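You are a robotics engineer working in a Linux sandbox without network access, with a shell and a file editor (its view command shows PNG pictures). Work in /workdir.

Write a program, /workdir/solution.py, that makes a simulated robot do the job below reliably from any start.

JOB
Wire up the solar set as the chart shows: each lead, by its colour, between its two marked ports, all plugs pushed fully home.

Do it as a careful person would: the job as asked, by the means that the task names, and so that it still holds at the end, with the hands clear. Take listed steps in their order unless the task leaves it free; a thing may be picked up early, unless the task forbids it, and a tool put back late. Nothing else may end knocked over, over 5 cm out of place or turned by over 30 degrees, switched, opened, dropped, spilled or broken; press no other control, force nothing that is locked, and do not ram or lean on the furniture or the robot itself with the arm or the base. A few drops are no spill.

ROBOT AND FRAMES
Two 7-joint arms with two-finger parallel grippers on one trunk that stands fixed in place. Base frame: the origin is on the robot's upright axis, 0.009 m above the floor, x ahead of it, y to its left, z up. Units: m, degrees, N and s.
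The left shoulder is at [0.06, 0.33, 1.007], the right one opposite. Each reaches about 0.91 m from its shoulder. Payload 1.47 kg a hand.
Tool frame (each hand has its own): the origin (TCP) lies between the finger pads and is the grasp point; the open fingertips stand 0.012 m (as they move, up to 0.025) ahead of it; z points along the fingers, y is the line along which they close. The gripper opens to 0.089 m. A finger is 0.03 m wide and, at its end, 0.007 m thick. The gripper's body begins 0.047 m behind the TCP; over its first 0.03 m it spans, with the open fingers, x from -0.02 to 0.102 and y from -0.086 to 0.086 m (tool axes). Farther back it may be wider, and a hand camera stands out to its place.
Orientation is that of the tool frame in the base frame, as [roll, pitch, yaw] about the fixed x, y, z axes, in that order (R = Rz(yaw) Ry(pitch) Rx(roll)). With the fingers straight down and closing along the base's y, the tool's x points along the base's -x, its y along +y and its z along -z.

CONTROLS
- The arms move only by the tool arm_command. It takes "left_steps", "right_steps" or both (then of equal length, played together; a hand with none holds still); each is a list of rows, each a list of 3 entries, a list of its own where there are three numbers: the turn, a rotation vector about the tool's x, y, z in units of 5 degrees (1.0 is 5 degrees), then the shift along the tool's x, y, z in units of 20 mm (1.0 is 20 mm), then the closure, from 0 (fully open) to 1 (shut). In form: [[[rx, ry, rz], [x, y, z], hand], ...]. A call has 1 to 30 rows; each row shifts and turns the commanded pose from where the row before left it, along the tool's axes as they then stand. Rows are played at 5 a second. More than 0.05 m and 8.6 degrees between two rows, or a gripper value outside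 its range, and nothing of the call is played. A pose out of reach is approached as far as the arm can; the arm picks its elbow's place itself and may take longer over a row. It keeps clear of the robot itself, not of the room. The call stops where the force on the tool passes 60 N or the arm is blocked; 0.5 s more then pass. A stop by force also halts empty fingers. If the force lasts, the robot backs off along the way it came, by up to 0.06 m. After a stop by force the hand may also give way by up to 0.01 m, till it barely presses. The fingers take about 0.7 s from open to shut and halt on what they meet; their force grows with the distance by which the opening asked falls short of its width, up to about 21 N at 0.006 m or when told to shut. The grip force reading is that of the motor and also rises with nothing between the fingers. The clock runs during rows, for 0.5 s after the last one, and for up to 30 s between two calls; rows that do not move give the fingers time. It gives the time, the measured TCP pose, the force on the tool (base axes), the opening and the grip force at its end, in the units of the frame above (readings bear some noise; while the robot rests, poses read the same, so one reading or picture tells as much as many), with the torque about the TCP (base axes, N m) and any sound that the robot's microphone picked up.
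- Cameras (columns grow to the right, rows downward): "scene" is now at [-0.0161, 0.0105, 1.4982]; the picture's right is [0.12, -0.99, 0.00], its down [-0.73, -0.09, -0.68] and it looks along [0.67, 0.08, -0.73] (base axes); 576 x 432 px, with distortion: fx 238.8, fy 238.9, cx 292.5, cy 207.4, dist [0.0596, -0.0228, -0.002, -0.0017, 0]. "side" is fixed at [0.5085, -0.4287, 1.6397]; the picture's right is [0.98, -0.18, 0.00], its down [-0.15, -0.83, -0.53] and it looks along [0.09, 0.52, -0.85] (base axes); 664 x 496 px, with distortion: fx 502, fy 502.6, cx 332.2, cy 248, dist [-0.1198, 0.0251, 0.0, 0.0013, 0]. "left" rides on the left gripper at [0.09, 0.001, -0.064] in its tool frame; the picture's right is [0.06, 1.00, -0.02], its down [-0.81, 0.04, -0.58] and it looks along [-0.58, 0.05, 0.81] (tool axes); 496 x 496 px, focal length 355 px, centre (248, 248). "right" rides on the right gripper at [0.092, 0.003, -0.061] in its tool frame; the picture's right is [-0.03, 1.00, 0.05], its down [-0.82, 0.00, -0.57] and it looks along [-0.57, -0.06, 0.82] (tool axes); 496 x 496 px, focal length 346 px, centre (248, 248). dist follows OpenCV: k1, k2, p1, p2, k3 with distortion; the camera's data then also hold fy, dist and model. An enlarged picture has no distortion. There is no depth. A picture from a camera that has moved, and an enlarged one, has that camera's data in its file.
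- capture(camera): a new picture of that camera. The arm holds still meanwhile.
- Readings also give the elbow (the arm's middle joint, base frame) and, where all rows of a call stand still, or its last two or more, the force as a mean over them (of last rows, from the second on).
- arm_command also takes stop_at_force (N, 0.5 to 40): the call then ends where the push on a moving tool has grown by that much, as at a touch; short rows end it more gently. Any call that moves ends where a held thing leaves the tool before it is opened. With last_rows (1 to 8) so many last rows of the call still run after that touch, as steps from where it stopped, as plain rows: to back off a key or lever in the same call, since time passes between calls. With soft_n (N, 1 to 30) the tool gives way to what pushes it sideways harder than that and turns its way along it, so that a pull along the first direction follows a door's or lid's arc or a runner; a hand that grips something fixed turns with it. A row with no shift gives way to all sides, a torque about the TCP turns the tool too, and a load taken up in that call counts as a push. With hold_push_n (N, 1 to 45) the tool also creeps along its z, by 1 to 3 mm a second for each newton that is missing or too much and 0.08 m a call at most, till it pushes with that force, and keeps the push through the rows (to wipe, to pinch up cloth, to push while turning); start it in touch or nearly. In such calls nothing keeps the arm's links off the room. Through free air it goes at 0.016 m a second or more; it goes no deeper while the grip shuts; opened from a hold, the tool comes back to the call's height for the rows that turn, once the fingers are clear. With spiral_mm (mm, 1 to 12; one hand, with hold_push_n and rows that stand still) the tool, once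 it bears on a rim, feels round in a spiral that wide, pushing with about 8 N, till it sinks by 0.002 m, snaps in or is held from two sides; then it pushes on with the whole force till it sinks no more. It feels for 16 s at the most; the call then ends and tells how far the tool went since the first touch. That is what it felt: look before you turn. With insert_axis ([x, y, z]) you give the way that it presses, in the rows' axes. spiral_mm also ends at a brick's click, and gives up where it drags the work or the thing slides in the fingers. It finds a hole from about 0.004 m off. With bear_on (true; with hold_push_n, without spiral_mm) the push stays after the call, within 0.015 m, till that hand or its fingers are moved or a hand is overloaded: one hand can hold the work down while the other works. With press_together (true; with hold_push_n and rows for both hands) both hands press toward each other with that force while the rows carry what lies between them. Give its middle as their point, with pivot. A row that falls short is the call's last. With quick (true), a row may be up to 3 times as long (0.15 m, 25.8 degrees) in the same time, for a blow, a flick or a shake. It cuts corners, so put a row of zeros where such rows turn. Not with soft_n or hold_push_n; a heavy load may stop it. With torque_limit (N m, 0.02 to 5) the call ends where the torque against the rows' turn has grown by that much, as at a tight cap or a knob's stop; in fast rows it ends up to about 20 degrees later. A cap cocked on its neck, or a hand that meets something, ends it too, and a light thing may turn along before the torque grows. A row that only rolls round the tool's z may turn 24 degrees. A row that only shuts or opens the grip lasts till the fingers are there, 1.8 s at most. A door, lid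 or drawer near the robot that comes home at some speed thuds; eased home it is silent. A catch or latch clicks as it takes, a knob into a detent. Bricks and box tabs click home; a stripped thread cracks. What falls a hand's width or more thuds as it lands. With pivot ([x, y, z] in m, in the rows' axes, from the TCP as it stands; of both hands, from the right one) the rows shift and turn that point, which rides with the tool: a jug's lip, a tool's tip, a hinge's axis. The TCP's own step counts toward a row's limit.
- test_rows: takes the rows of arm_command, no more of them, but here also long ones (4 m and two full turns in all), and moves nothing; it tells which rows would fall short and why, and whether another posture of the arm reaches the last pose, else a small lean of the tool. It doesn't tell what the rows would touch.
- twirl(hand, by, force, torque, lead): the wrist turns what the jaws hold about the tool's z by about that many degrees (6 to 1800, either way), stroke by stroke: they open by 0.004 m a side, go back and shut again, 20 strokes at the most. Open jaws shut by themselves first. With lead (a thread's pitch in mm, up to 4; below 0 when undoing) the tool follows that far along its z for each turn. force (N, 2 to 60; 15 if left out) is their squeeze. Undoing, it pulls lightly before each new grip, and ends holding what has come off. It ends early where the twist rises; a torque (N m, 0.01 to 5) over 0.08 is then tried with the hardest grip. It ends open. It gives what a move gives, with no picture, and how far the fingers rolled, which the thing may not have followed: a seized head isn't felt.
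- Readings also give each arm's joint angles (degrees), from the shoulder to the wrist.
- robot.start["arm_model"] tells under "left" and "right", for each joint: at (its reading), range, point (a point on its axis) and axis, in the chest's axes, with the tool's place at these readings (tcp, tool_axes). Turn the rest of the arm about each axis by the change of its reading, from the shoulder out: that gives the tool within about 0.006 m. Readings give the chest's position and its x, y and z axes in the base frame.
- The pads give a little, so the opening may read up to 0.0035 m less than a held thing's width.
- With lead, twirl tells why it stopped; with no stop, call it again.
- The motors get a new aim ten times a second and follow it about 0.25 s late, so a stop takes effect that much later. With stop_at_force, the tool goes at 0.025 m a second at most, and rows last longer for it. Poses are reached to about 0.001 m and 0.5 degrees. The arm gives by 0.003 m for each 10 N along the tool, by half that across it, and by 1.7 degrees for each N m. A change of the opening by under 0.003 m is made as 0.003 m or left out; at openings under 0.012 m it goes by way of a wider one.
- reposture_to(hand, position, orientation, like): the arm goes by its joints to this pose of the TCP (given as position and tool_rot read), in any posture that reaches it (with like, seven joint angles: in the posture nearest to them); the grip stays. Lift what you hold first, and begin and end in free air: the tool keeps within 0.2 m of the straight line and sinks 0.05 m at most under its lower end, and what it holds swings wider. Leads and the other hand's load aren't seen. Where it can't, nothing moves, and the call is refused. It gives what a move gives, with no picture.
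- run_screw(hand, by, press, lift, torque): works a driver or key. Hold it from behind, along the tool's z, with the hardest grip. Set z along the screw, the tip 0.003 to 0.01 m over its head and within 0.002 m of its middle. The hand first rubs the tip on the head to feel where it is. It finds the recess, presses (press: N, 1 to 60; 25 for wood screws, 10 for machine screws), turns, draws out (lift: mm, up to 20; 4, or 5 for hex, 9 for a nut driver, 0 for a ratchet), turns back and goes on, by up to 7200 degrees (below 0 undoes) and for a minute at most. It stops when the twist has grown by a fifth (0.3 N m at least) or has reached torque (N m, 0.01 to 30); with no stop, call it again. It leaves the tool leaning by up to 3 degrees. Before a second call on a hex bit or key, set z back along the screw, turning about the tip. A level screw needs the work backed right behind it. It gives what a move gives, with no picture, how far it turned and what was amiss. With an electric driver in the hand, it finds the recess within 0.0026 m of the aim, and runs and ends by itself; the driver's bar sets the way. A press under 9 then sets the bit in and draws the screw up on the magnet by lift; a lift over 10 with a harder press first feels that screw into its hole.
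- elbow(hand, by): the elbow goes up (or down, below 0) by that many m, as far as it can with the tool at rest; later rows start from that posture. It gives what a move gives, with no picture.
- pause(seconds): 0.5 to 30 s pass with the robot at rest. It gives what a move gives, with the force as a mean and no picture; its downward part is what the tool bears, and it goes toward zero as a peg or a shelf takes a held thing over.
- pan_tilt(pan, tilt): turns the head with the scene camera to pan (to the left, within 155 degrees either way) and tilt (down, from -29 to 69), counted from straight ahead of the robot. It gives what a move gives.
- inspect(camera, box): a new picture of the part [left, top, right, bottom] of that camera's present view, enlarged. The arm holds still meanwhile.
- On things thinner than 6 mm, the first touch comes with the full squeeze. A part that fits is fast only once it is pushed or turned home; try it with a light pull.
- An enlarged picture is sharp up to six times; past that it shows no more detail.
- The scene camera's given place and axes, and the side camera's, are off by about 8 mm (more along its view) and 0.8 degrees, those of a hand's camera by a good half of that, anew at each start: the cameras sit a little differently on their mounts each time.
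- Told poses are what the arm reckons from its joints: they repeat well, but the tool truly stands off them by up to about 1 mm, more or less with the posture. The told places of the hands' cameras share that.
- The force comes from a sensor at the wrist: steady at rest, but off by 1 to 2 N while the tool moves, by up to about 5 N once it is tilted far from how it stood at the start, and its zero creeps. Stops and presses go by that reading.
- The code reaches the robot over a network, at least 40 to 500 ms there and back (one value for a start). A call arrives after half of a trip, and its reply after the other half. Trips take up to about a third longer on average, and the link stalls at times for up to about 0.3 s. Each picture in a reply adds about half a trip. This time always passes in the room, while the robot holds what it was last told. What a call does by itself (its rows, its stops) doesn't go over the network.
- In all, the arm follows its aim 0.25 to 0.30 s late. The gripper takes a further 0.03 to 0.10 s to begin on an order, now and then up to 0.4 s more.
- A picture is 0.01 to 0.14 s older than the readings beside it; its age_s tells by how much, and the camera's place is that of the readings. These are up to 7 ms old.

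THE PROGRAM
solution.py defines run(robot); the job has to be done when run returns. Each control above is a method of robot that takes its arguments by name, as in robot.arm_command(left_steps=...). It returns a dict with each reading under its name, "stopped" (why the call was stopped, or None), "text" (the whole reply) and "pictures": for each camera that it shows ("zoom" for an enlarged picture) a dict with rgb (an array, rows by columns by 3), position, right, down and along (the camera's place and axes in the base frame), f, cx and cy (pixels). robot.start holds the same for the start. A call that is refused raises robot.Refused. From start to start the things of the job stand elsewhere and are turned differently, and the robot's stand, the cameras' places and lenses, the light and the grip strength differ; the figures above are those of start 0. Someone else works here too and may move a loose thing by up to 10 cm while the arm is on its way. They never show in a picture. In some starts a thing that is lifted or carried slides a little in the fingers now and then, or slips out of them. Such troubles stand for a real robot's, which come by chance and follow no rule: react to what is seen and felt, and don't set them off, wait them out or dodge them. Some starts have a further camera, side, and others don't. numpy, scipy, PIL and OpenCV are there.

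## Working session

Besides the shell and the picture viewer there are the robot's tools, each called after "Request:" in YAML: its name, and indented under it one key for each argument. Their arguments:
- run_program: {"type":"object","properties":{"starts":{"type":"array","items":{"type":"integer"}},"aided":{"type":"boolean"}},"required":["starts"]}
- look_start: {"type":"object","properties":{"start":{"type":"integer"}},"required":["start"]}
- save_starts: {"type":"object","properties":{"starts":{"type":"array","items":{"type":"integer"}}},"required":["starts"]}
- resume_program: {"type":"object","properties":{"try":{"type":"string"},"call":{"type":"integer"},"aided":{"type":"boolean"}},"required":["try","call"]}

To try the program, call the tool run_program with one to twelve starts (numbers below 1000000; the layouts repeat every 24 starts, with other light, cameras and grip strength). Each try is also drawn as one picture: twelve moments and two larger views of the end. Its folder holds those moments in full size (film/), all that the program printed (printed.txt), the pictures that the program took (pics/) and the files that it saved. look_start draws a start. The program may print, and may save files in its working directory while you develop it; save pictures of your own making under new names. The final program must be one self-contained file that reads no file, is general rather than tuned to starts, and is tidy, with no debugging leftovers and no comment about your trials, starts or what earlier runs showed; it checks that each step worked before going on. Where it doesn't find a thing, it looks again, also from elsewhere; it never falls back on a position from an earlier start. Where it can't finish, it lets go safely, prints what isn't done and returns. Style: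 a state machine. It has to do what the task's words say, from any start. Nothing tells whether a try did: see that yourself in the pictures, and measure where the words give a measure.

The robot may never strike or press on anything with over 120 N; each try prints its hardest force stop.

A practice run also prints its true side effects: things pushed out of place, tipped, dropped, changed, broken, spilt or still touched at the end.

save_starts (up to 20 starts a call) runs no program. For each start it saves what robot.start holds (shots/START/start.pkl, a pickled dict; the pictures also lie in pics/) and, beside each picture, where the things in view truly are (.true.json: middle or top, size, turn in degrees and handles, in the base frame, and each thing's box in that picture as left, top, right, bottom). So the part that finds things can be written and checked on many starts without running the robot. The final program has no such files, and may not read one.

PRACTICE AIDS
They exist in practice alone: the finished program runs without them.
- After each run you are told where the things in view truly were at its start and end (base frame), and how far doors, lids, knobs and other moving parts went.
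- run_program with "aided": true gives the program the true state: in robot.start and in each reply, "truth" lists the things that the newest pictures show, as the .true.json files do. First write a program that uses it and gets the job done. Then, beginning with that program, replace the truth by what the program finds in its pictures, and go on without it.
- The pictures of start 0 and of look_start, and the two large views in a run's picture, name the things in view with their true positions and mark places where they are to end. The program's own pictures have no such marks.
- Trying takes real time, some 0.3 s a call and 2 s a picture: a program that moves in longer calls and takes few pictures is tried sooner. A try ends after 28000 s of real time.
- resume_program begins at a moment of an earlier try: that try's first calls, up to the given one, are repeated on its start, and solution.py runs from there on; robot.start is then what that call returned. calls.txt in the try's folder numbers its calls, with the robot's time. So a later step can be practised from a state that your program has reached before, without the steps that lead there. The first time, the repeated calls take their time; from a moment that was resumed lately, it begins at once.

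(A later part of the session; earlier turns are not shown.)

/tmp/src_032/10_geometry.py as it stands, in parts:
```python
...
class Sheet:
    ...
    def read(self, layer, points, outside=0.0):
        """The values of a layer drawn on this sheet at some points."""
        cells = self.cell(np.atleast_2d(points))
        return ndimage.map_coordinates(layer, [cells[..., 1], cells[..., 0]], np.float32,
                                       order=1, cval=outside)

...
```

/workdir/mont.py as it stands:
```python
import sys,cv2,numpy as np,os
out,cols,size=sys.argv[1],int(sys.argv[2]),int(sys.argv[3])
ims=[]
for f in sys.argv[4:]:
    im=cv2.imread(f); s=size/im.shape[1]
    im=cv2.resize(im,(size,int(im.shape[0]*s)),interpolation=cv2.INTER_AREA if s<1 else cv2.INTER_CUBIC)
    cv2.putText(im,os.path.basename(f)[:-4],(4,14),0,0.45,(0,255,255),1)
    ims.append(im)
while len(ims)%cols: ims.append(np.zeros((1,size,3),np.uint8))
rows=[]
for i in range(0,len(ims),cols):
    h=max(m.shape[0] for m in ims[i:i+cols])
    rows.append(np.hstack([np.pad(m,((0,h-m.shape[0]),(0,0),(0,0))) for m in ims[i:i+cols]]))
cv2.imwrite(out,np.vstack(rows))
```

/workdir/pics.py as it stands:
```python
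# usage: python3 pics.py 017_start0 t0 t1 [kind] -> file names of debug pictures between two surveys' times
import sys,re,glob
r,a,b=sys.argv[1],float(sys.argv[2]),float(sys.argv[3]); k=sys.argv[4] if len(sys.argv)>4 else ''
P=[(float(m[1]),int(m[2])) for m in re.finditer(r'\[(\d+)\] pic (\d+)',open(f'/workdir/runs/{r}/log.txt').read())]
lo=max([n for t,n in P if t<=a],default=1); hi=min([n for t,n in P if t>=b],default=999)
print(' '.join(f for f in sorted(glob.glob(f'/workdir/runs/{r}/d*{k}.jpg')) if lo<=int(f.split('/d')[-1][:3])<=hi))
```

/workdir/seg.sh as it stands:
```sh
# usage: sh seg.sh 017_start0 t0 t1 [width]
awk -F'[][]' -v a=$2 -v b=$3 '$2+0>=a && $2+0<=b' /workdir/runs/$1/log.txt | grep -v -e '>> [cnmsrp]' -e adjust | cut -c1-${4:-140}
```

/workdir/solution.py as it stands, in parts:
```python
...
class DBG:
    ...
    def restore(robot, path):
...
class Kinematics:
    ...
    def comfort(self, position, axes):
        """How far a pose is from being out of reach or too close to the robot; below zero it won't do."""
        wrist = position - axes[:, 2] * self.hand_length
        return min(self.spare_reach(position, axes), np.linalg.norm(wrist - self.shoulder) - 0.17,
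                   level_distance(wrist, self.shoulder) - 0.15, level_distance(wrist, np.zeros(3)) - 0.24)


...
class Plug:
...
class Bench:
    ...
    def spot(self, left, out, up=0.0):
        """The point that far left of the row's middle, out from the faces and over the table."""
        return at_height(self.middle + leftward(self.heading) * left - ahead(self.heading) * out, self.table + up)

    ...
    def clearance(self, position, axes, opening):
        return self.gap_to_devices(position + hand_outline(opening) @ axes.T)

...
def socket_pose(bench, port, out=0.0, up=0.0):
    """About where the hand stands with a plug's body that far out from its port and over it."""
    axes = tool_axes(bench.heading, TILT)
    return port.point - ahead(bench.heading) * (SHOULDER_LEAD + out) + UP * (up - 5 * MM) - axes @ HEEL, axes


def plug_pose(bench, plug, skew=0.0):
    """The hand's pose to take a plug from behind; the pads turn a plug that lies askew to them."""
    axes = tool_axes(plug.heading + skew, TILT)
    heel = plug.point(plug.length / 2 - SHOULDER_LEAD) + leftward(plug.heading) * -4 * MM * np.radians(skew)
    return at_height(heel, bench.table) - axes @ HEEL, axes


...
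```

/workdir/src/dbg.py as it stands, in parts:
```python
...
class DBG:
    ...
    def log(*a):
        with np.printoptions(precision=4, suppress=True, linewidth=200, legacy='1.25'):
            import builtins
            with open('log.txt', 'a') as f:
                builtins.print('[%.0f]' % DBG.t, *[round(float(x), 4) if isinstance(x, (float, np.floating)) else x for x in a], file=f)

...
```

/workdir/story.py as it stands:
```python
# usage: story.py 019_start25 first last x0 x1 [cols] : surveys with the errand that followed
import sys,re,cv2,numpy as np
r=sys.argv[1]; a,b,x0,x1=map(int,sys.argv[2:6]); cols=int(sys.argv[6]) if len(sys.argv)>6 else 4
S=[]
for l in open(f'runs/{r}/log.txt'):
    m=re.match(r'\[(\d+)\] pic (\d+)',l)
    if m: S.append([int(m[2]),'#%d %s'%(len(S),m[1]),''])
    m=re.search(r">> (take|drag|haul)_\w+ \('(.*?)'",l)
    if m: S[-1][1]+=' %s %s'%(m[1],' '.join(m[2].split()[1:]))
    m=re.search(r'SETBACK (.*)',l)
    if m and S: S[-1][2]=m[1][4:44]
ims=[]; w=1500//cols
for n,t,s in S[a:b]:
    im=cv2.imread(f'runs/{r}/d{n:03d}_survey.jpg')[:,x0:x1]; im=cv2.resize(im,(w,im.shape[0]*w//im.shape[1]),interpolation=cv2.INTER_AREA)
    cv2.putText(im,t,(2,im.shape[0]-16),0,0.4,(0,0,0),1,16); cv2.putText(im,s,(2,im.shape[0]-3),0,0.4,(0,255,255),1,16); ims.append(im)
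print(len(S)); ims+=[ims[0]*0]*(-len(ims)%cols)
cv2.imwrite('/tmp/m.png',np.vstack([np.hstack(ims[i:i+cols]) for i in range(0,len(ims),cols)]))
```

View /tmp/m.png

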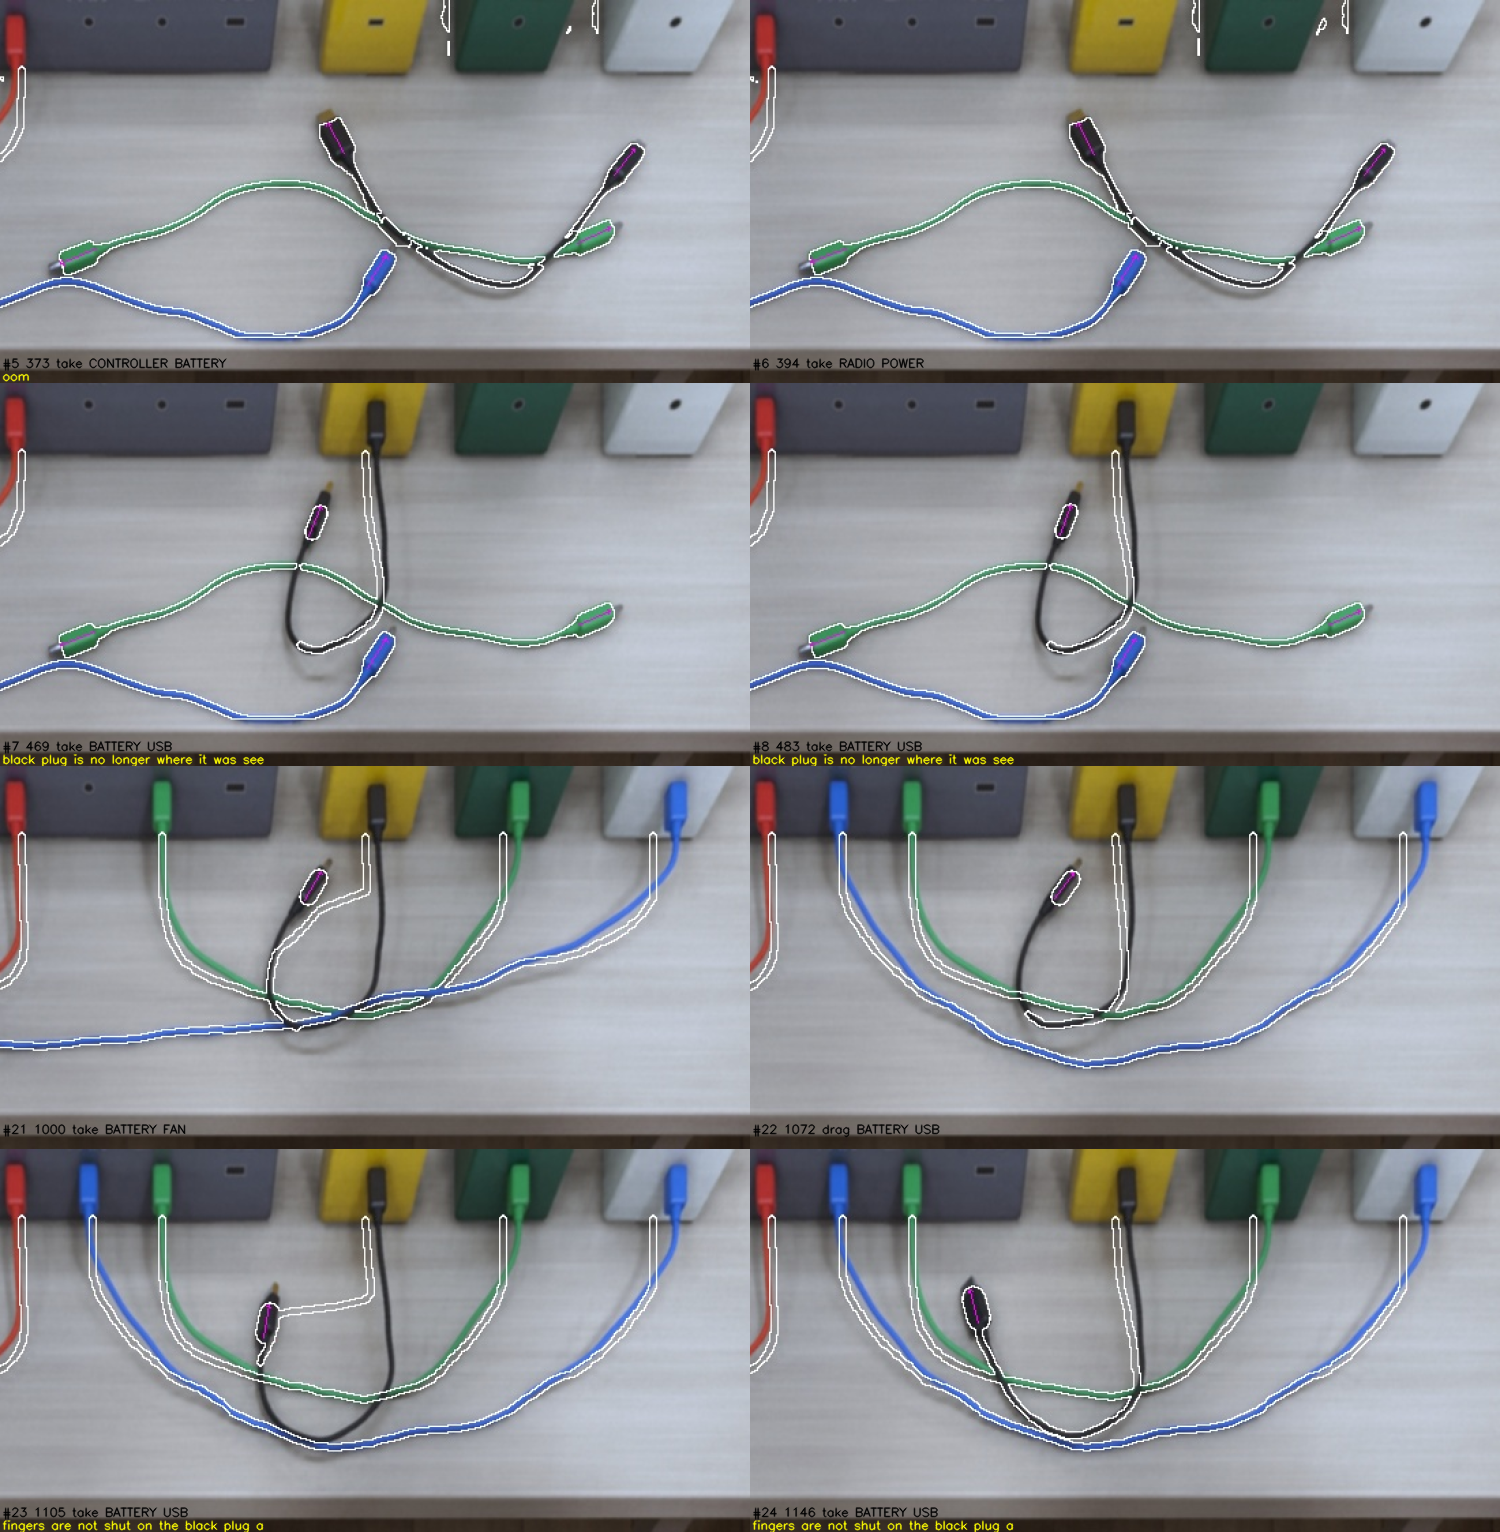

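```bash
cd /workdir && cat zooms.py | head -20; cat runs/037_start68/pics/624_zoom.json | head -c 600; cat > at.py <<'E'
# usage: python3 at.py RUN t0 t1 : the program's pictures between two times
import sys,glob
r,a,b=sys.argv[1],float(sys.argv[2]),float(sys.argv[3])
T=[float(l.split()[1]) for l in open(f'/workdir/runs/{r}/calls.txt') if l.split()[3] in('inspect','capture')]
P=sorted((f for f in glob.glob(f'/workdir/runs/{r}/pics/*.png') if '/000_' not in f),key=lambda f:int(f.split('/')[-1].split('_')[0]))
assert len(T)==len(P),(len(T),len(P))
print(' '.join(p for t,p in zip(T,P) if a<=t<=b))
E
python3 mont.py /tmp/m68.png 3 480 $(python3 at.py 037_start68 176 200) $(python3 at.py 037_start68 765 783)  $(python3 at.py 037_start68 820 828)
```

```text
# usage: zooms.py run t0 t1 -> zoom pictures taken between two robot times
import sys,re,os
r,a,b=sys.argv[1],float(sys.argv[2]),float(sys.argv[3])
for l in open(f'runs/{r}/calls.txt'):
    m=re.match(r'\s*(\d+)\D+?([\d.]+)',l)
    if m and 'inspect' in l and a<=float(m[2])<=b: print(f'runs/{r}/pics/{int(m[1]):03d}_zoom.png',end=' ')
{"position": [0.6164, 0.18, 0.9712], "right": [0.9884, 0.1492, -0.0294], "down": [0.1373, -0.9582, -0.2507], "along": [-0.0656, 0.2439, -0.9676], "f": 761.4, "cx": 238.9, "cy": 81.0, "age_s": 0.033}
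```

View /tmp/m68.png

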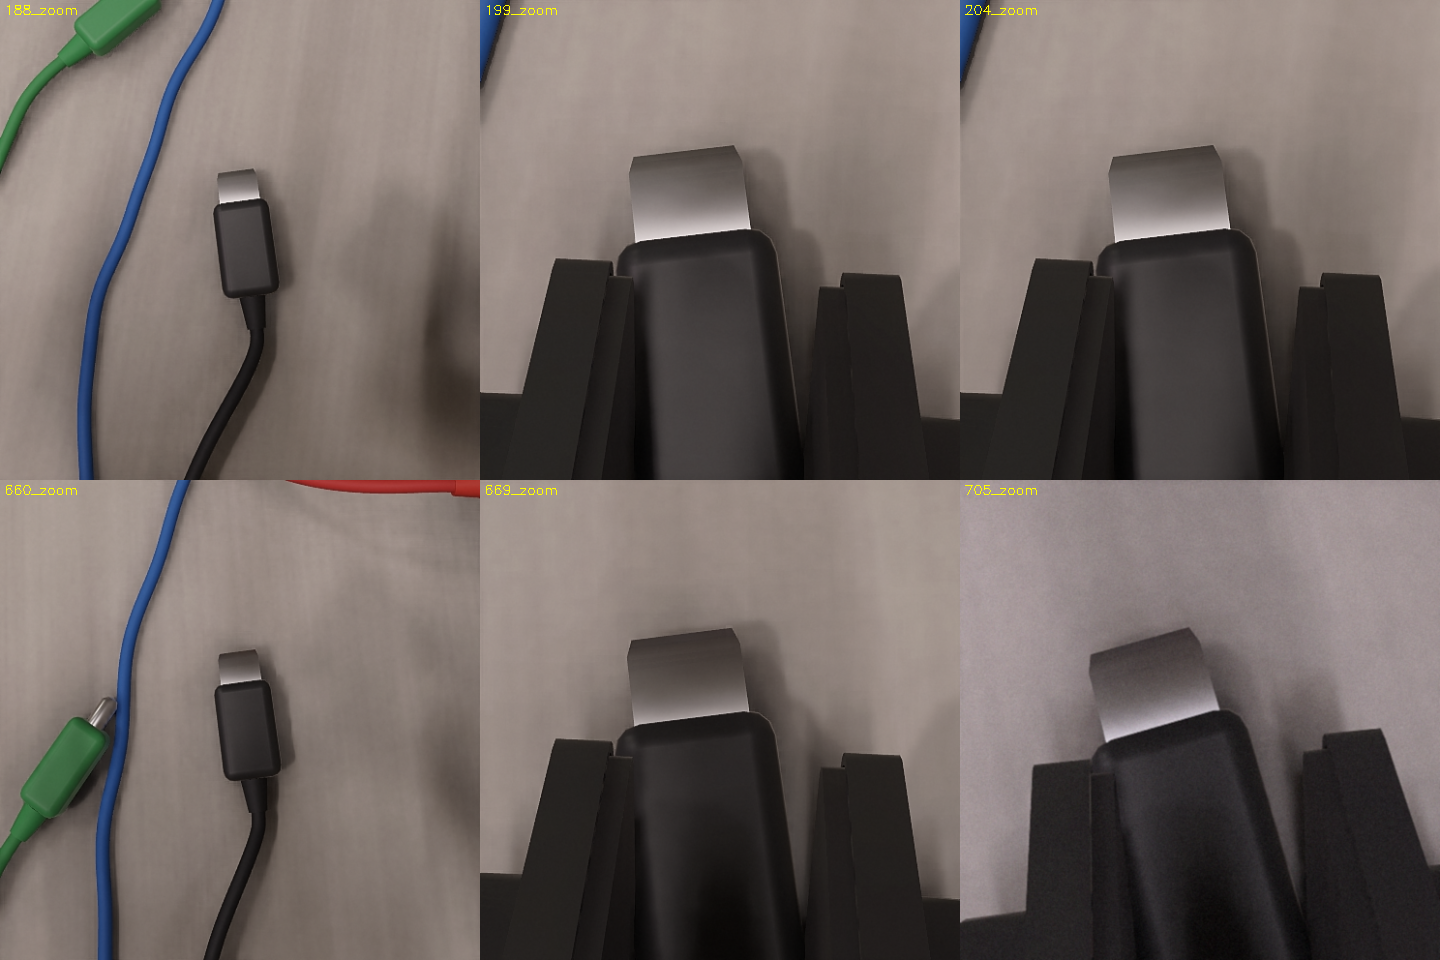

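```bash
cd /workdir && python3 story.py 037_start68 0 42 380 830 6 && grep " drag black" runs/037_start68/log.txt | cut -c1-150; cat runs/03[1257]_*/log.txt | grep " hold " | awk '{k=($4>0.0147&&$4<0.0215)?"wide":"narrow"; s=$6<0?-$6:$6; c[k" "s]++} END{for(i in c) print i,c[i]}' | sort -k1,1 -k2,2n
```

```text
44
[121] drag black False False [-0.2625  0.0354  0.006 ] [-0.2925  0.1338  0.006 ] turn 0 skew 20 tilt 55 crowd 0
[732] drag black False False [0.0009 0.1084 0.006 ] [-0.0291  0.0929  0.006 ] turn -35 skew 0 tilt 20 crowd 4
[1127] drag black True False [0.028  0.0953 0.006 ] [-0.032   0.0944  0.006 ] turn 0 skew 0 tilt 20 crowd 0
[1757] drag black True False [0.0276 0.1072 0.006 ] [0.0276 0.134  0.006 ] turn 0 skew 0 tilt 20 crowd 0
[1954] drag black True False [0.0309 0.1345 0.006 ] [0.0009 0.1539 0.006 ] turn 0 skew 0 tilt 20 crowd 0
narrow 0 404
narrow 2 325
narrow 4 12
narrow 6 1
narrow 8 5
narrow 10 1
narrow 12 1
narrow 20 1
wide 0 28
wide 2 20
wide 4 7
wide 8 1
wide 10 28
wide 12 5
```

View /tmp/m.png

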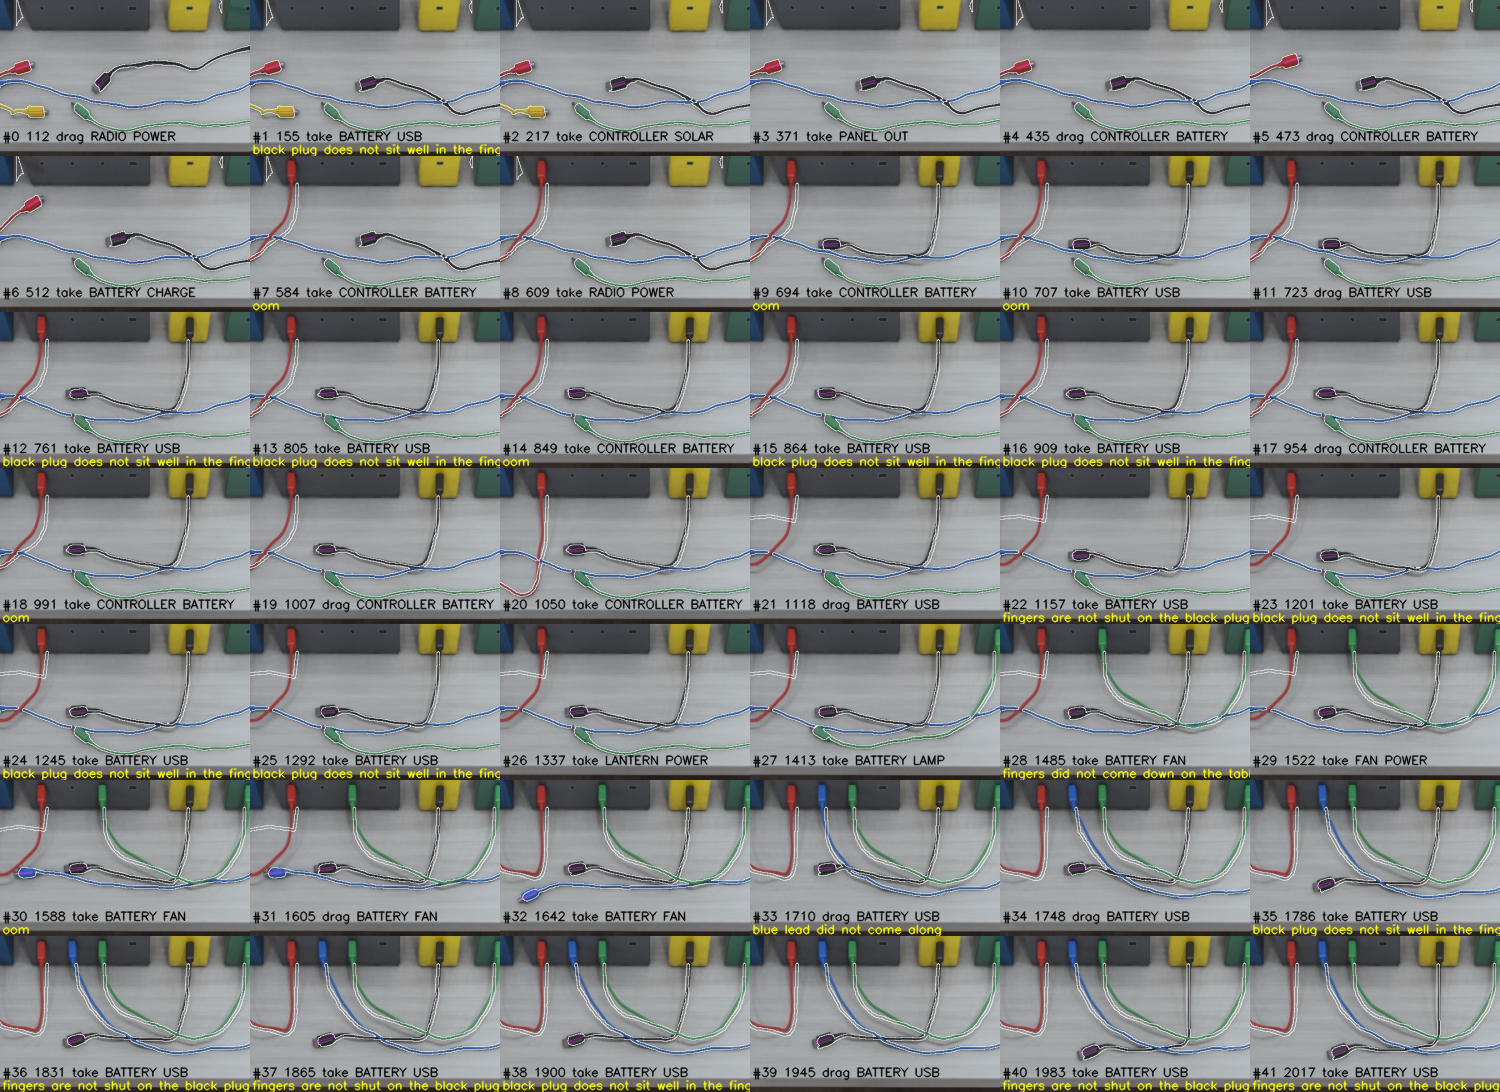

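```bash
cd /workdir && ls runs/037_start68/snap_07* && python3 - <<'E'
from solution import *
import glob
w=DBG.restore(None,sorted(glob.glob('runs/037_start68/snap_07*'))[-1]); b=w.bench
port=[p for p in b.ports if p.label=='USB'][0]
for left,out,rel in ((0.028,0.095,88),(0.03,0.1345,104),(0.02,0.15,109),(-0.04,0.11,105)):
  plug=Plug('black',b.spot(left,out,0.005),b.heading+rel)
  for arm in b.arms:
    print(left,out,rel,arm.name,'sock %.3f'%arm.kinematics.comfort(*socket_pose(b,port,-0.015)),[(s,round(arm.kinematics.comfort(*plug_pose(b,plug,s)),3).item(),round(b.clearance(*plug_pose(b,plug,s),0.027),3)) for s in (0,-10,-20)])
E
grep -h " hold " runs/03[1257]_*/log.txt | awk '{s=$6<0?-$6:$6; if(s>4)print}' | head -0; for f in runs/03[12567]_*/log.txt; do grep -B1 -A2 -E " hold .* -?(6|8|10|12|14|20)$" $f | grep -v 68 | cut -c1-90 | sed "s|^|$(dirname $f | cut -c6-) |" ; done | grep -v start68 | head -70
```

```text
runs/037_start68/snap_0701.pkl
runs/037_start68/snap_0717.pkl
runs/037_start68/snap_0755.pkl
runs/037_start68/snap_0799.pkl
0.028 0.095 88 left sock 0.162 [(0, 0.049, 0.033), (-10, 0.079, 0.039), (-20, 0.111, 0.048)]
0.028 0.095 88 right sock 0.075 [(0, 0.054, 0.033), (-10, 0.076, 0.039), (-20, 0.093, 0.048)]
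0.03 0.1345 104 left sock 0.162 [(0, 0.036, 0.036), (-10, 0.062, 0.064), (-20, 0.091, 0.073)]
0.03 0.1345 104 right sock 0.075 [(0, 0.043, 0.036), (-10, 0.071, 0.064), (-20, 0.095, 0.073)]
0.02 0.15 109 left sock 0.162 [(0, 0.031, 0.032), (-10, 0.055, 0.067), (-20, 0.082, 0.085)]
0.02 0.15 109 right sock 0.075 [(0, 0.046, 0.032), (-10, 0.075, 0.067), (-20, 0.101, 0.085)]
-0.04 0.11 105 left sock 0.162 [(0, -0.028, 0.008), (-10, -0.003, 0.034), (-20, 0.024, 0.037)]
-0.04 0.11 105 right sock 0.075 [(0, 0.044, 0.008), (-10, 0.074, 0.034), (-20, 0.101, 0.037)]
031_start44 [1376] hold -1.5 0.0128 1.9152 6
031_start44 [1380] bad width 0.0035
031_start44 [1380] SETBACK the fingers are not shut on the blue plug alone
031_start60 [1430] hold -0.3 0.0129 -0.6 -2
031_start60 [1437] hold 8.25 0.0133 2.9529 8
031_start60 [1441] bad width 0.003
031_start60 [1441] SETBACK the fingers are not shut on the yellow plug alone
032_start52 [965] hold 0.15 0.0128 -0.4859 -2
032_start52 [974] hold 8.1 0.0132 -3.2541 -8
032_start52 [981] hold 1.65 0.0128 -0.6385 -2
032_start52 [981] width 0.0128 0.0128 0.0276 1.0 [ 1.7 -2.1 -0.9] 1.0 0.0 True
035_start52 [893] hold 0.75 0.0128 -0.2616 -2
035_start52 [902] hold 8.7 0.0132 -3.2524 -8
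035_start52 [909] hold 1.95 0.0128 -0.5229 -2
035_start52 [909] width 0.0128 0.0129 0.0275 1.0 [ 1.5 -1.7 -1.1] 1.0 0.0 True
035_start64 [955] pushed 9.0546 []
035_start64 [958] hold 1.5 0.0136 -7.9823 -20
035_start64 [958] SETBACK the black plug does not sit well in the fingers
035_start64 [958] >> recover 
037_start69 [757] hold -0.15 0.012 0.15 2
037_start69 [763] hold 6.15 0.0128 -5.25 -12
037_start69 [772] hold 3.9 0.0124 -1.35 -4
037_start75 [122] touch -1.0993 0.7494 [0.1 0.3 0.3] True
037_start75 [126] hold 1.2 0.0183 5.2479 12
037_start75 [131] hold 1.35 0.018 3.7109 8
037_start75 [136] hold 1.5 0.0177 1.8743 4
037_start75 [136] width 0.0177 0.0164 0.027 1.0 [ 0.3 -0.2  0.9] 1.0 0.0 False
037_start75 --
037_start75 [1271] hold -9.3 0.0128 -0.6254 10
037_start75 [1277] hold -2.25 0.0128 -0.3336 8
037_start75 [1282] hold -0.0 0.0125 -0.9 8
037_start75 [1290] hold 11.4 0.0125 -2.1 -4
037_start75 [1296] hold 0.3 0.0128 -0.75 0
```

```bash
cd /workdir && python3 exp/tries.py 037 | cut -c1-330 | tail -30; grep -h "MSG" runs/037_start54/log.txt runs/037_start62/log.txt | cut -c1-260
```

```text
79 76
54  BATTERY FAN r 0.76 29 [0.12, -0.06, 0.6362] 7.5 4.1 [3.0, 0.2, -0.1]
62  BATTERY FAN l 0.63 -18 [-0.18, -0.46, -1.5771] 3.1 [45.0, -1.4, 5.9]
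68 ROLLER SOLAR l 0.65 2 [0.16, 0.14, 0.1148] 2.9 [46.0, -1.5, 3.6]
0.50 6 6
0.55 5 5
0.60 13 14
0.65 20 21
0.70 15 15
0.75 3 4
0.80 1 1
0.85 1 1
CABIN FAN POWER 8 8 0.11
CAMP LANTERN POWER 8 8 -0.12
CHARGE CONTROLLER BATTERY 8 8 -0.26
CHARGE CONTROLLER SOLAR 7 8 0.18
HOUSE BATTERY CHARGE 8 8 0.21
HOUSE BATTERY FAN 6 8 0.02
HOUSE BATTERY LAMP 8 8 -0.02
HOUSE BATTERY USB 7 7 0.53
SOLAR PANEL OUT 8 8 0.33
WEATHER RADIO POWER 8 8 0.17
[666] MSG right ['right hand out of reach, approached as far as the arm can: row 2 (row 2: the arm is stretched; short by 0.004 m and 0.0 degrees)'] [0.6763 0.0612 0.8039] [-2.5  0.3 -0.7] 0.013
[685] MSG right ['right hand out of reach, approached as far as the arm can: row 1 (row 1: the arm is stretched; short by 0.004 m and 0.0 degrees)'] [0.6796 0.0615 0.8037] [-6.6  5.4  4.4] 0.013
[1367] MSG left ['stopped in row 2 (left hand): the arm was blocked; the commanded pose is now the measured one'] [0.6515 0.2244 0.7929] [-1.3  1.2  1. ] 0.0127
```

```bash
cd /workdir && sh seg.sh 037_start70 170 330 | head -40; python3 mont.py /tmp/m70.png 4 370 $(python3 pics.py 037_start70 195 300 near | cut -d' ' -f1-8); python3 story.py 037_start70 0 12 500 1100 3; python3 - <<'E'
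import cv2,numpy as np
a=cv2.imread('/tmp/m70.png');b=cv2.imread('/tmp/m.png');b=cv2.resize(b,(a.shape[1],b.shape[0]*a.shape[1]//b.shape[1]));cv2.imwrite('/tmp/m70.png',np.vstack([a,b[:b.shape[0]*3//4]]))
E
```

```text
[176] pic 7
[176] choose [('yellow', 'SOLAR', 'l', 'T', 5.5), ('yellow', 'SOLAR', 'r', 'T', 3.2), ('yellow', 'OUT', 'l', 'T', 4.7), ('yellow', 'OUT', 'r
[176] >> drag_lead ('WEATHER RADIO POWER', 'right')
[186] SETBACK the black lead cannot be taken where it was seen
[193] pic 9
[193] choose [('yellow', 'SOLAR', 'l', 'T', 5.5), ('yellow', 'SOLAR', 'r', 'T', 3.2), ('yellow', 'OUT', 'l', 'T', 4.8), ('yellow', 'OUT', 'r
[193] >> drag_lead ('WEATHER RADIO POWER', 'right')
[202] SETBACK the black lead cannot be taken where it was seen
[209] pic 11
[209] choose [('yellow', 'SOLAR', 'l', 'T', 5.5), ('yellow', 'SOLAR', 'r', 'T', 3.2), ('yellow', 'OUT', 'l', 'T', 4.8), ('yellow', 'OUT', 'r
[209] >> drag_lead ('WEATHER RADIO POWER', 'right')
[218] SETBACK the black lead cannot be taken where it was seen
[225] pic 13
[225] choose [('yellow', 'SOLAR', 'l', 'T', 5.5), ('yellow', 'SOLAR', 'r', 'T', 3.2), ('yellow', 'OUT', 'l', 'T', 4.8), ('yellow', 'OUT', 'r
[225] >> drag_lead ('WEATHER RADIO POWER', 'right')
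[235] SETBACK the black lead cannot be taken where it was seen
[242] pic 15
[242] choose [('yellow', 'SOLAR', 'l', 'T', 5.5), ('yellow', 'SOLAR', 'r', 'T', 3.2), ('yellow', 'OUT', 'l', 'T', 4.8), ('yellow', 'OUT', 'r
[242] >> take_plug ('SOLAR PANEL OUT', 'right')
[260] touch -1.3513 0.7325 [ 0.  -0.2  0.3] True
[263] hold 0.45 0.0127 0.6733 2
[263] width 0.0127 0.0135 0.028 1.0 [-0.2 -0.4  2.3] 0.4261 0.0 False
[271] hold 0.0 0.0127 0.6733 0
[271] >> line_up 
[271] aside round -0.1 2.64 0.6733
[292] push [-18.9  16.    1.7] ['heard: snap']
[294] pushed -0.9789 ['heard: snap']
[303] gap SOLAR PANEL OUT True 138.0 -1.2121 True
[309] pic 18
[309] choose [('yellow', 'SOLAR', 'l', 'T', 3.4), ('yellow', 'SOLAR', 'r', 'T', 1.4), ('red', 'CHARGE', 'r', 'T', 0.3), ('red', 'BATTERY', '
[321] >> take_plug ('HOUSE BATTERY CHARGE', 'right')
25
```

View /tmp/m70.png

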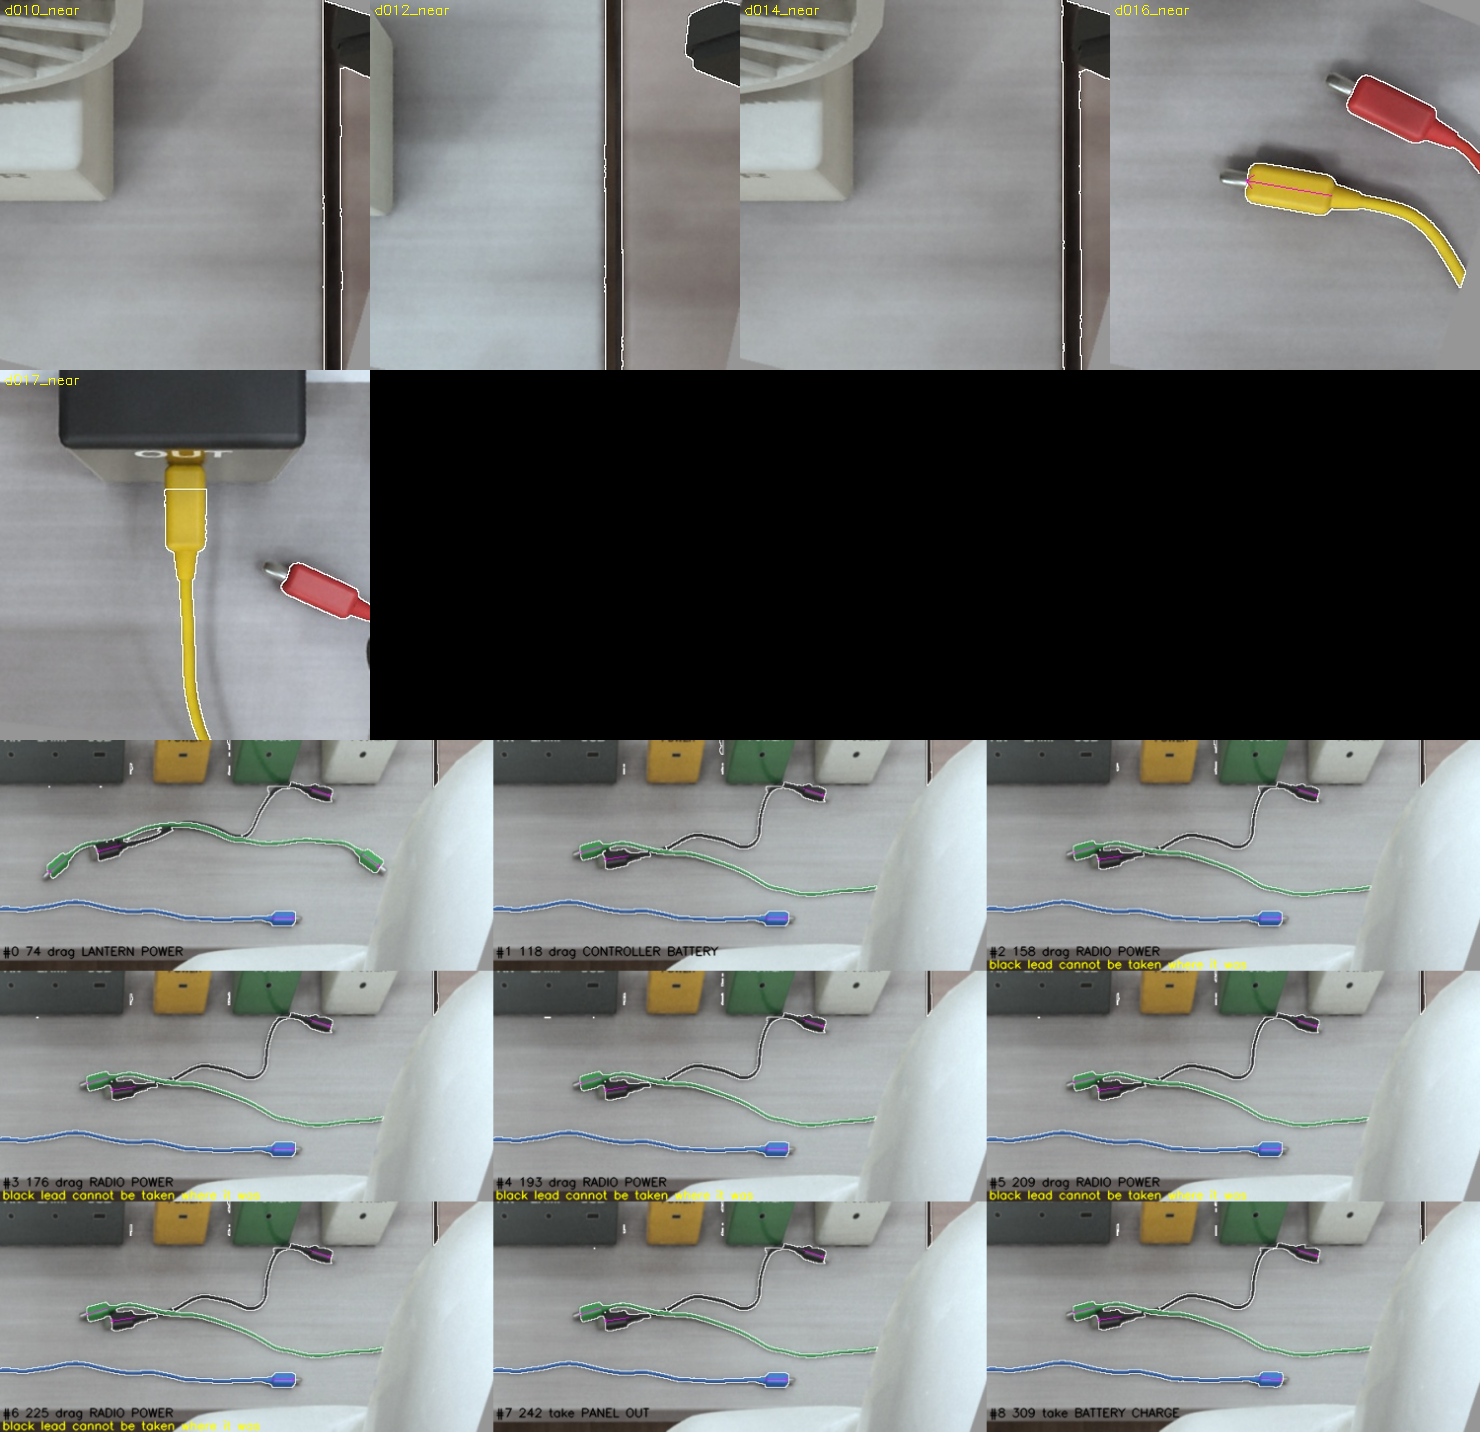

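```bash
cd /workdir && grep edges runs/03[1257]_*/log.txt | sed 's|runs/||;s|/log.txt:| |' | awk '{printf "%s %s %s %s; ", substr($1,10),$4,$5,$6}'; echo; grep "BATFAN" runs/037_start54/steps.txt runs/037_start62/steps.txt | cut -c6-900; grep CONSOL runs/037_start68/steps.txt | cut -c1-900; grep PANOUT runs/037_start70/steps.txt | cut -c1-900; sh seg.sh 037_start62 1325 1430;  sh seg.sh 037_start68 235 365
```

```text
44 -0.474 0.488 0.196; 49 -0.474 0.49 0.198; 55 -0.476 0.49 0.198; 57 -0.474 0.49 0.196; 60 -0.476 0.49 0.196; 63 -0.476 0.49 0.198; 50 -0.474 0.49 0.198; 51 -0.474 0.49 0.196; 52 -0.474 0.488 0.196; 53 -0.476 0.492 0.196; 56 -0.476 0.49 0.196; 58 -0.476 0.49 0.198; 64 -0.476 0.49 0.196; 65 -0.476 0.49 0.196; 66 -0.474 0.49 0.198; 50 -0.474 0.49 0.198; 52 -0.474 0.49 0.196; 53 -0.476 0.492 0.196; 55 -0.476 0.49 0.198; 64 -0.476 0.49 0.196; 76 -0.474 0.49 0.196; 54 -0.476 0.49 0.196; 62 -0.474 0.49 0.196; 67 -0.476 0.484 0.196; 68 -0.476 0.49 0.196; 69 -0.476 0.49 0.198; 70 -0.576 0.488 0.194; 71 -0.474 0.488 0.196; 75 -0.474 0.488 0.198; 
037_start54/steps.txt:[662] BATFAN d: 8.1/1N(-0.3,0.4|-0,0) 7.3/2N(-1.0,-0.4|-1,-0) 7.5/3N(-0.8,0.1|-0,0)
037_start54/steps.txt:[674] BATFAN d: 8.4/2N(0.6,-0.6|0,-1) 7.4/5N(0.4,1.0|0,-1) 5.3/5N(-0.2,1.9|-1,-2) 4.6/7N(-0.4,1.9|-2,-4) 4.4/7N(-0.5,1.8|-2,-4) 4.3/7N(-0.7,1.8|-3,-5) 4.2/7N(-0.6,1.8|-4,-5) 4.1/7N(-0.7,1.9|-5,-4) 4.1/7N(-0.7,1.9|-5,-5)
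037_start54/steps.txt:[723] BATFAN d: 3.8/8N(0.0,0.0|2,-2) 1.7/9N(-0.1,0.0|2,-2) 0.1/8N(-0.3,-0.3|1,0)*
037_start62/steps.txt:[1295] BATFAN d: 8.1/2N(-0.3,0.5|-0,-0) 8.0/6N(-0.1,0.5|-0,-2) 7.9/9N(-0.1,0.5|1,-3) 7.6/12N(-0.0,0.9|0,-3) 5.0/10N(-0.1,2.4|2,-2) 3.9/13N(0.4,2.4|2,-3) 3.7/15N(-0.1,2.1|2,-4) 3.6/17N(-0.2,2.2|2,-3) 3.4/20N(0.2,2.3|1,-3) 3.1/25N(0.3,2.5|1,-4) 3.2/31N(0.1,2.5|-0,-5) 3.2/35N(0.1,2.3|1,-6) 3.1/37N(0.2,2.3|1,-4) 3.0/39N(0.3,2.3|1,-4) 3.1/42N(0.2,2.1|1,-4) 3.2/43N(0.1,2.1|1,-5) 3.1/45N(0.1,2.2|1,-6)
037_start62/steps.txt:[1346] BATFAN d: 3.2/8N(0.0,0.0|-2,-3) 3.2/11N(0.0,0.2|-2,-3) 3.2/13N(0.2,0.0|-2,-1) 3.1/16N(0.2,0.0|-1,-2) 3.1/19N(0.1,0.1|-1,-2) 3.0/24N(0.1,0.1|-1,-2) 1.6/26N(0.2,-0.1|-1,-1) 1.5/30N(0.0,-0.1|-0,1) 1.3/33N(0.4,-0.3|-1,1) 1.4/35N(0.2,-0.4|-1,-1) 1.2/38N(0.2,-0.2|0,-0) 1.0/40N(0.3,-0.4|0,-2) 1.0/40N(0.5,-0.7|1,-1) 0.8/39N(0.3,-0.6|1,-1) 0.8/42N(0.3,-0.6|0,-3) 0.7/3N(0.3,-0.6|-1,-2)
[265] CONSOL d: 8.2/0N(-0.5,-0.6|0,0) 7.1/3N(-0.4,-0.2|0,-0) 6.8/7N(-0.2,-0.0|2,-1) 6.7/11N(-0.2,-0.0|2,-2) 5.1/13N(0.0,1.1|3,-5) 4.8/15N(0.2,1.0|3,-3) 4.2/18N(-0.1,1.2|3,-3) 3.7/22N(-0.2,1.3|2,-2) 3.3/28N(-0.3,1.0|3,-3) 3.2/31N(-0.3,1.1|3,-2) 2.9/36N(-0.1,1.3|3,-2) 3.0/39N(-0.2,1.0|2,-4) 3.0/42N(-0.3,1.0|2,-2) 2.9/46N(-0.3,1.1|1,-4)
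[309] CONSOL d: 3.0/9N(0.0,0.0|0,-3) 2.9/13N(-0.0,0.1|0,-3) 3.0/18N(0.1,0.0|1,-3) 2.9/24N(-0.0,0.1|1,-3) 2.8/26N(-0.0,0.0|2,-1) 2.8/32N(-0.1,0.0|2,-1) 2.7/36N(-0.0,0.0|1,-2) 2.7/39N(0.1,-0.1|1,-2) 2.6/42N(-0.1,0.0|1,-0) 2.6/45N(-0.2,-0.2|2,-2)
[347] CONSOL d: 2.5/11N(0.0,0.0|1,-3) 2.4/14N(0.1,0.2|1,-2) 2.2/17N(-0.1,-0.1|1,-2) 1.5/18N(0.3,0.3|-0,-0) -0.6/16N(-0.1,-0.1|0,1)*
[277] PANOUT d: 7.8/2N(0.0,-0.2|0,0) 6.9/4N(0.1,-0.0|0,0) 6.0/6N(0.7,-0.0|1,-1) 5.8/9N(0.7,0.1|2,-1) 4.9/10N(0.6,0.1|1,-1) 4.8/12N(0.4,0.2|1,-1) 4.5/14N(0.2,0.2|0,-1) 4.0/16N(0.4,-0.0|0,-1) 3.7/18N(0.3,0.1|-0,-1) 3.4/19N(0.2,0.2|0,0) 0.9/18N(-0.2,0.2|-3,1) -0.9/21N(0.1,-0.0|-1,0)*
[1338] gap HOUSE BATTERY FAN True 144.0 3.4322 False
[1346] boot 0.0131 [ 1.4  0.9 -0.5]
[1367] MSG left ['stopped in row 2 (left hand): the arm was blocked; the commanded pose is now the measured one'] [0.6515 0.2244 0.7929] [-1
[1367] STOP {} [0.6515 0.2244 0.7929] [-1.3  1.2  1. ] stopped in row 2 (left hand): the arm was blocked; the commanded pose 
[1367] push [-2.7  0.3  1.5] []
[1368] pressed [ 2.5604  1.1063 -0.6842] []
[1385] gap HOUSE BATTERY FAN True 142.0 1.014 False
[1392] pic 60
[1392] choose []
[1407] gap SOLAR PANEL OUT True 141.0 0.2502 False
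[1417] gap CHARGE CONTROLLER SOLAR True 140.0 0.2121 False
[1429] gap CHARGE CONTROLLER BATTERY True 141.0 0.6007 False
[245] touch -1.4275 0.741 [ 0.  -0.2  0. ] True
[248] hold -0.9 0.0128 0.1148 0
[248] width 0.0128 0.0134 0.0284 1.0 [-0.2 -0.3 -0.2] 0.0 0.0 False
[259] hold 0.0 0.0133 0.1148 0
[259] >> line_up 
[259] aside round 0.16 0.14 0.1148
[281] push [-46.1  -5.2   3.6] []
[284] pushed 2.8781 []
[285] hold -0.3 0.0133 -0.0368 0
[300] gap CHARGE CONTROLLER SOLAR True 144.0 2.873 False
[309] boot 0.0128 [-0.6 -0.3  0. ]
[321] push [-44.4  -5.2   2.5] []
[324] pressed [ 0.3038 -0.4979  0.2696] []
[339] gap CHARGE CONTROLLER SOLAR True 144.0 2.6792 False
[347] boot 0.0067 [-0.3  0.5  0.2]
[354] push [-21.   -1.2  -0.7] ['heard: snap']
[356] pressed [ 3.9658 -0.1605 -0.9172] ['heard: snap']
[365] gap CHARGE CONTROLLER SOLAR True 138.0 -0.8923 True
```

```bash
cd /workdir && python3 story.py 037_start75 0 33 0 520 5; sh seg.sh 037_start75 0 1800 | grep "drag yellow" ; cat > exp/snaps.py <<'E'
# ports for which no snap was heard at the last insertion or press
import sys,glob,re
for f in sorted(glob.glob(f'/workdir/runs/{sys.argv[1]}_*/log.txt')):
    S={};G={}
    for l in open(f):
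        m=re.match(r'\[(\d+)\] gap (.*) (True|False) (\S+) (\S+) (True|False)',l)
        if m:
            S[m[2]]=(S.get(m[2],False) or m[6]=='True') and m[3]=='True'; G[m[2]]=float(m[5])
    print(f.split('/')[-2],len(S),'no snap:',[k for k in S if not S[k]],'max gap %.1f'%max(G.values(),default=9),'pop' if 'pop' in open(f).read() else '')
E
python3 exp/snaps.py '03[12567]'
```

```text
35
[546] drag yellow False False [0.2338 0.1004 0.006 ] [0.2638 0.1345 0.006 ] turn 35 skew 0 tilt 20 crowd 0
[585] drag yellow True False [0.2079 0.1343 0.006 ] [0.2079 0.1557 0.006 ] turn 35 skew 0 tilt 20 crowd 0
[626] drag yellow False False [0.2477 0.1425 0.006 ] [0.1877 0.0943 0.006 ] turn 35 skew 0 tilt 20 crowd 0
[665] drag yellow True True [0.184 0.125 0.006] [0.184  0.1579 0.006 ] turn 35 skew 0 tilt 20 crowd 50
[721] drag yellow False False [0.2322 0.1288 0.006 ] [0.2622 0.1367 0.006 ] turn 35 skew 0 tilt 20 crowd 0
[1349] drag yellow False False [0.2771 0.1322 0.006 ] [0.3371 0.1502 0.006 ] turn 35 skew 0 tilt 20 crowd 0
[1387] drag yellow True False [0.2246 0.1755 0.006 ] [0.1646 0.1374 0.006 ] turn 35 skew 0 tilt 20 crowd 0
[1426] drag yellow False False [0.2103 0.1101 0.006 ] [0.2103 0.1353 0.006 ] turn 35 skew 0 tilt 20 crowd 0
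[1464] drag yellow False False [0.2943 0.1344 0.006 ] [0.3543 0.1525 0.006 ] turn 35 skew 0 tilt 20 crowd 0
[1507] drag yellow False False [0.3178 0.1449 0.006 ] [0.2578 0.1158 0.006 ] turn 35 skew 0 tilt 20 crowd 0
[1551] drag yellow True False [0.1968 0.0775 0.006 ] [0.1668 0.1165 0.006 ] turn 35 skew 0 tilt 20 crowd 0
031_start44 10 no snap: [] max gap 0.4 pop
031_start49 10 no snap: [] max gap 0.3 
031_start55 10 no snap: [] max gap 0.3 
031_start57 10 no snap: [] max gap 2.4 
031_start60 10 no snap: [] max gap 1.4 
031_start63 10 no snap: [] max gap 0.4 
032_start50 9 no snap: [] max gap 0.4 
032_start51 10 no snap: [] max gap 0.8 
032_start52 9 no snap: [] max gap 1.6 
032_start53 10 no snap: [] max gap 0.4 
032_start56 10 no snap: [] max gap 0.3 
032_start58 10 no snap: [] max gap 0.3 
032_start64 10 no snap: [] max gap 7.1 pop
032_start65 10 no snap: [] max gap 0.2 
032_start66 10 no snap: [] max gap 0.3 
035_start50 10 no snap: [] max gap 0.2 
035_start52 10 no snap: [] max gap 0.4 
035_start53 10 no snap: [] max gap 0.3 
035_start55 10 no snap: [] max gap 0.3 
035_start64 10 no snap: [] max gap 1.2 
035_start76 9 no snap: [] max gap 0.1 
036_start76 10 no snap: ['SOLAR PANEL OUT', 'CHARGE CONTROLLER SOLAR', 'HOUSE BATTERY CHARGE', 'WEATHER RADIO POWER'] max gap 0.1 
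037_start54 10 no snap: [] max gap 0.4 
037_start62 10 no snap: ['HOUSE BATTERY FAN'] max gap 1.0 
037_start67 10 no snap: [] max gap 0.3 
037_start68 9 no snap: [] max gap 0.9 
037_start69 10 no snap: [] max gap 0.2 
037_start70 10 no snap: [] max gap 0.5 
037_start71 10 no snap: [] max gap 0.3 
037_start75 10 no snap: [] max gap 0.5 
```

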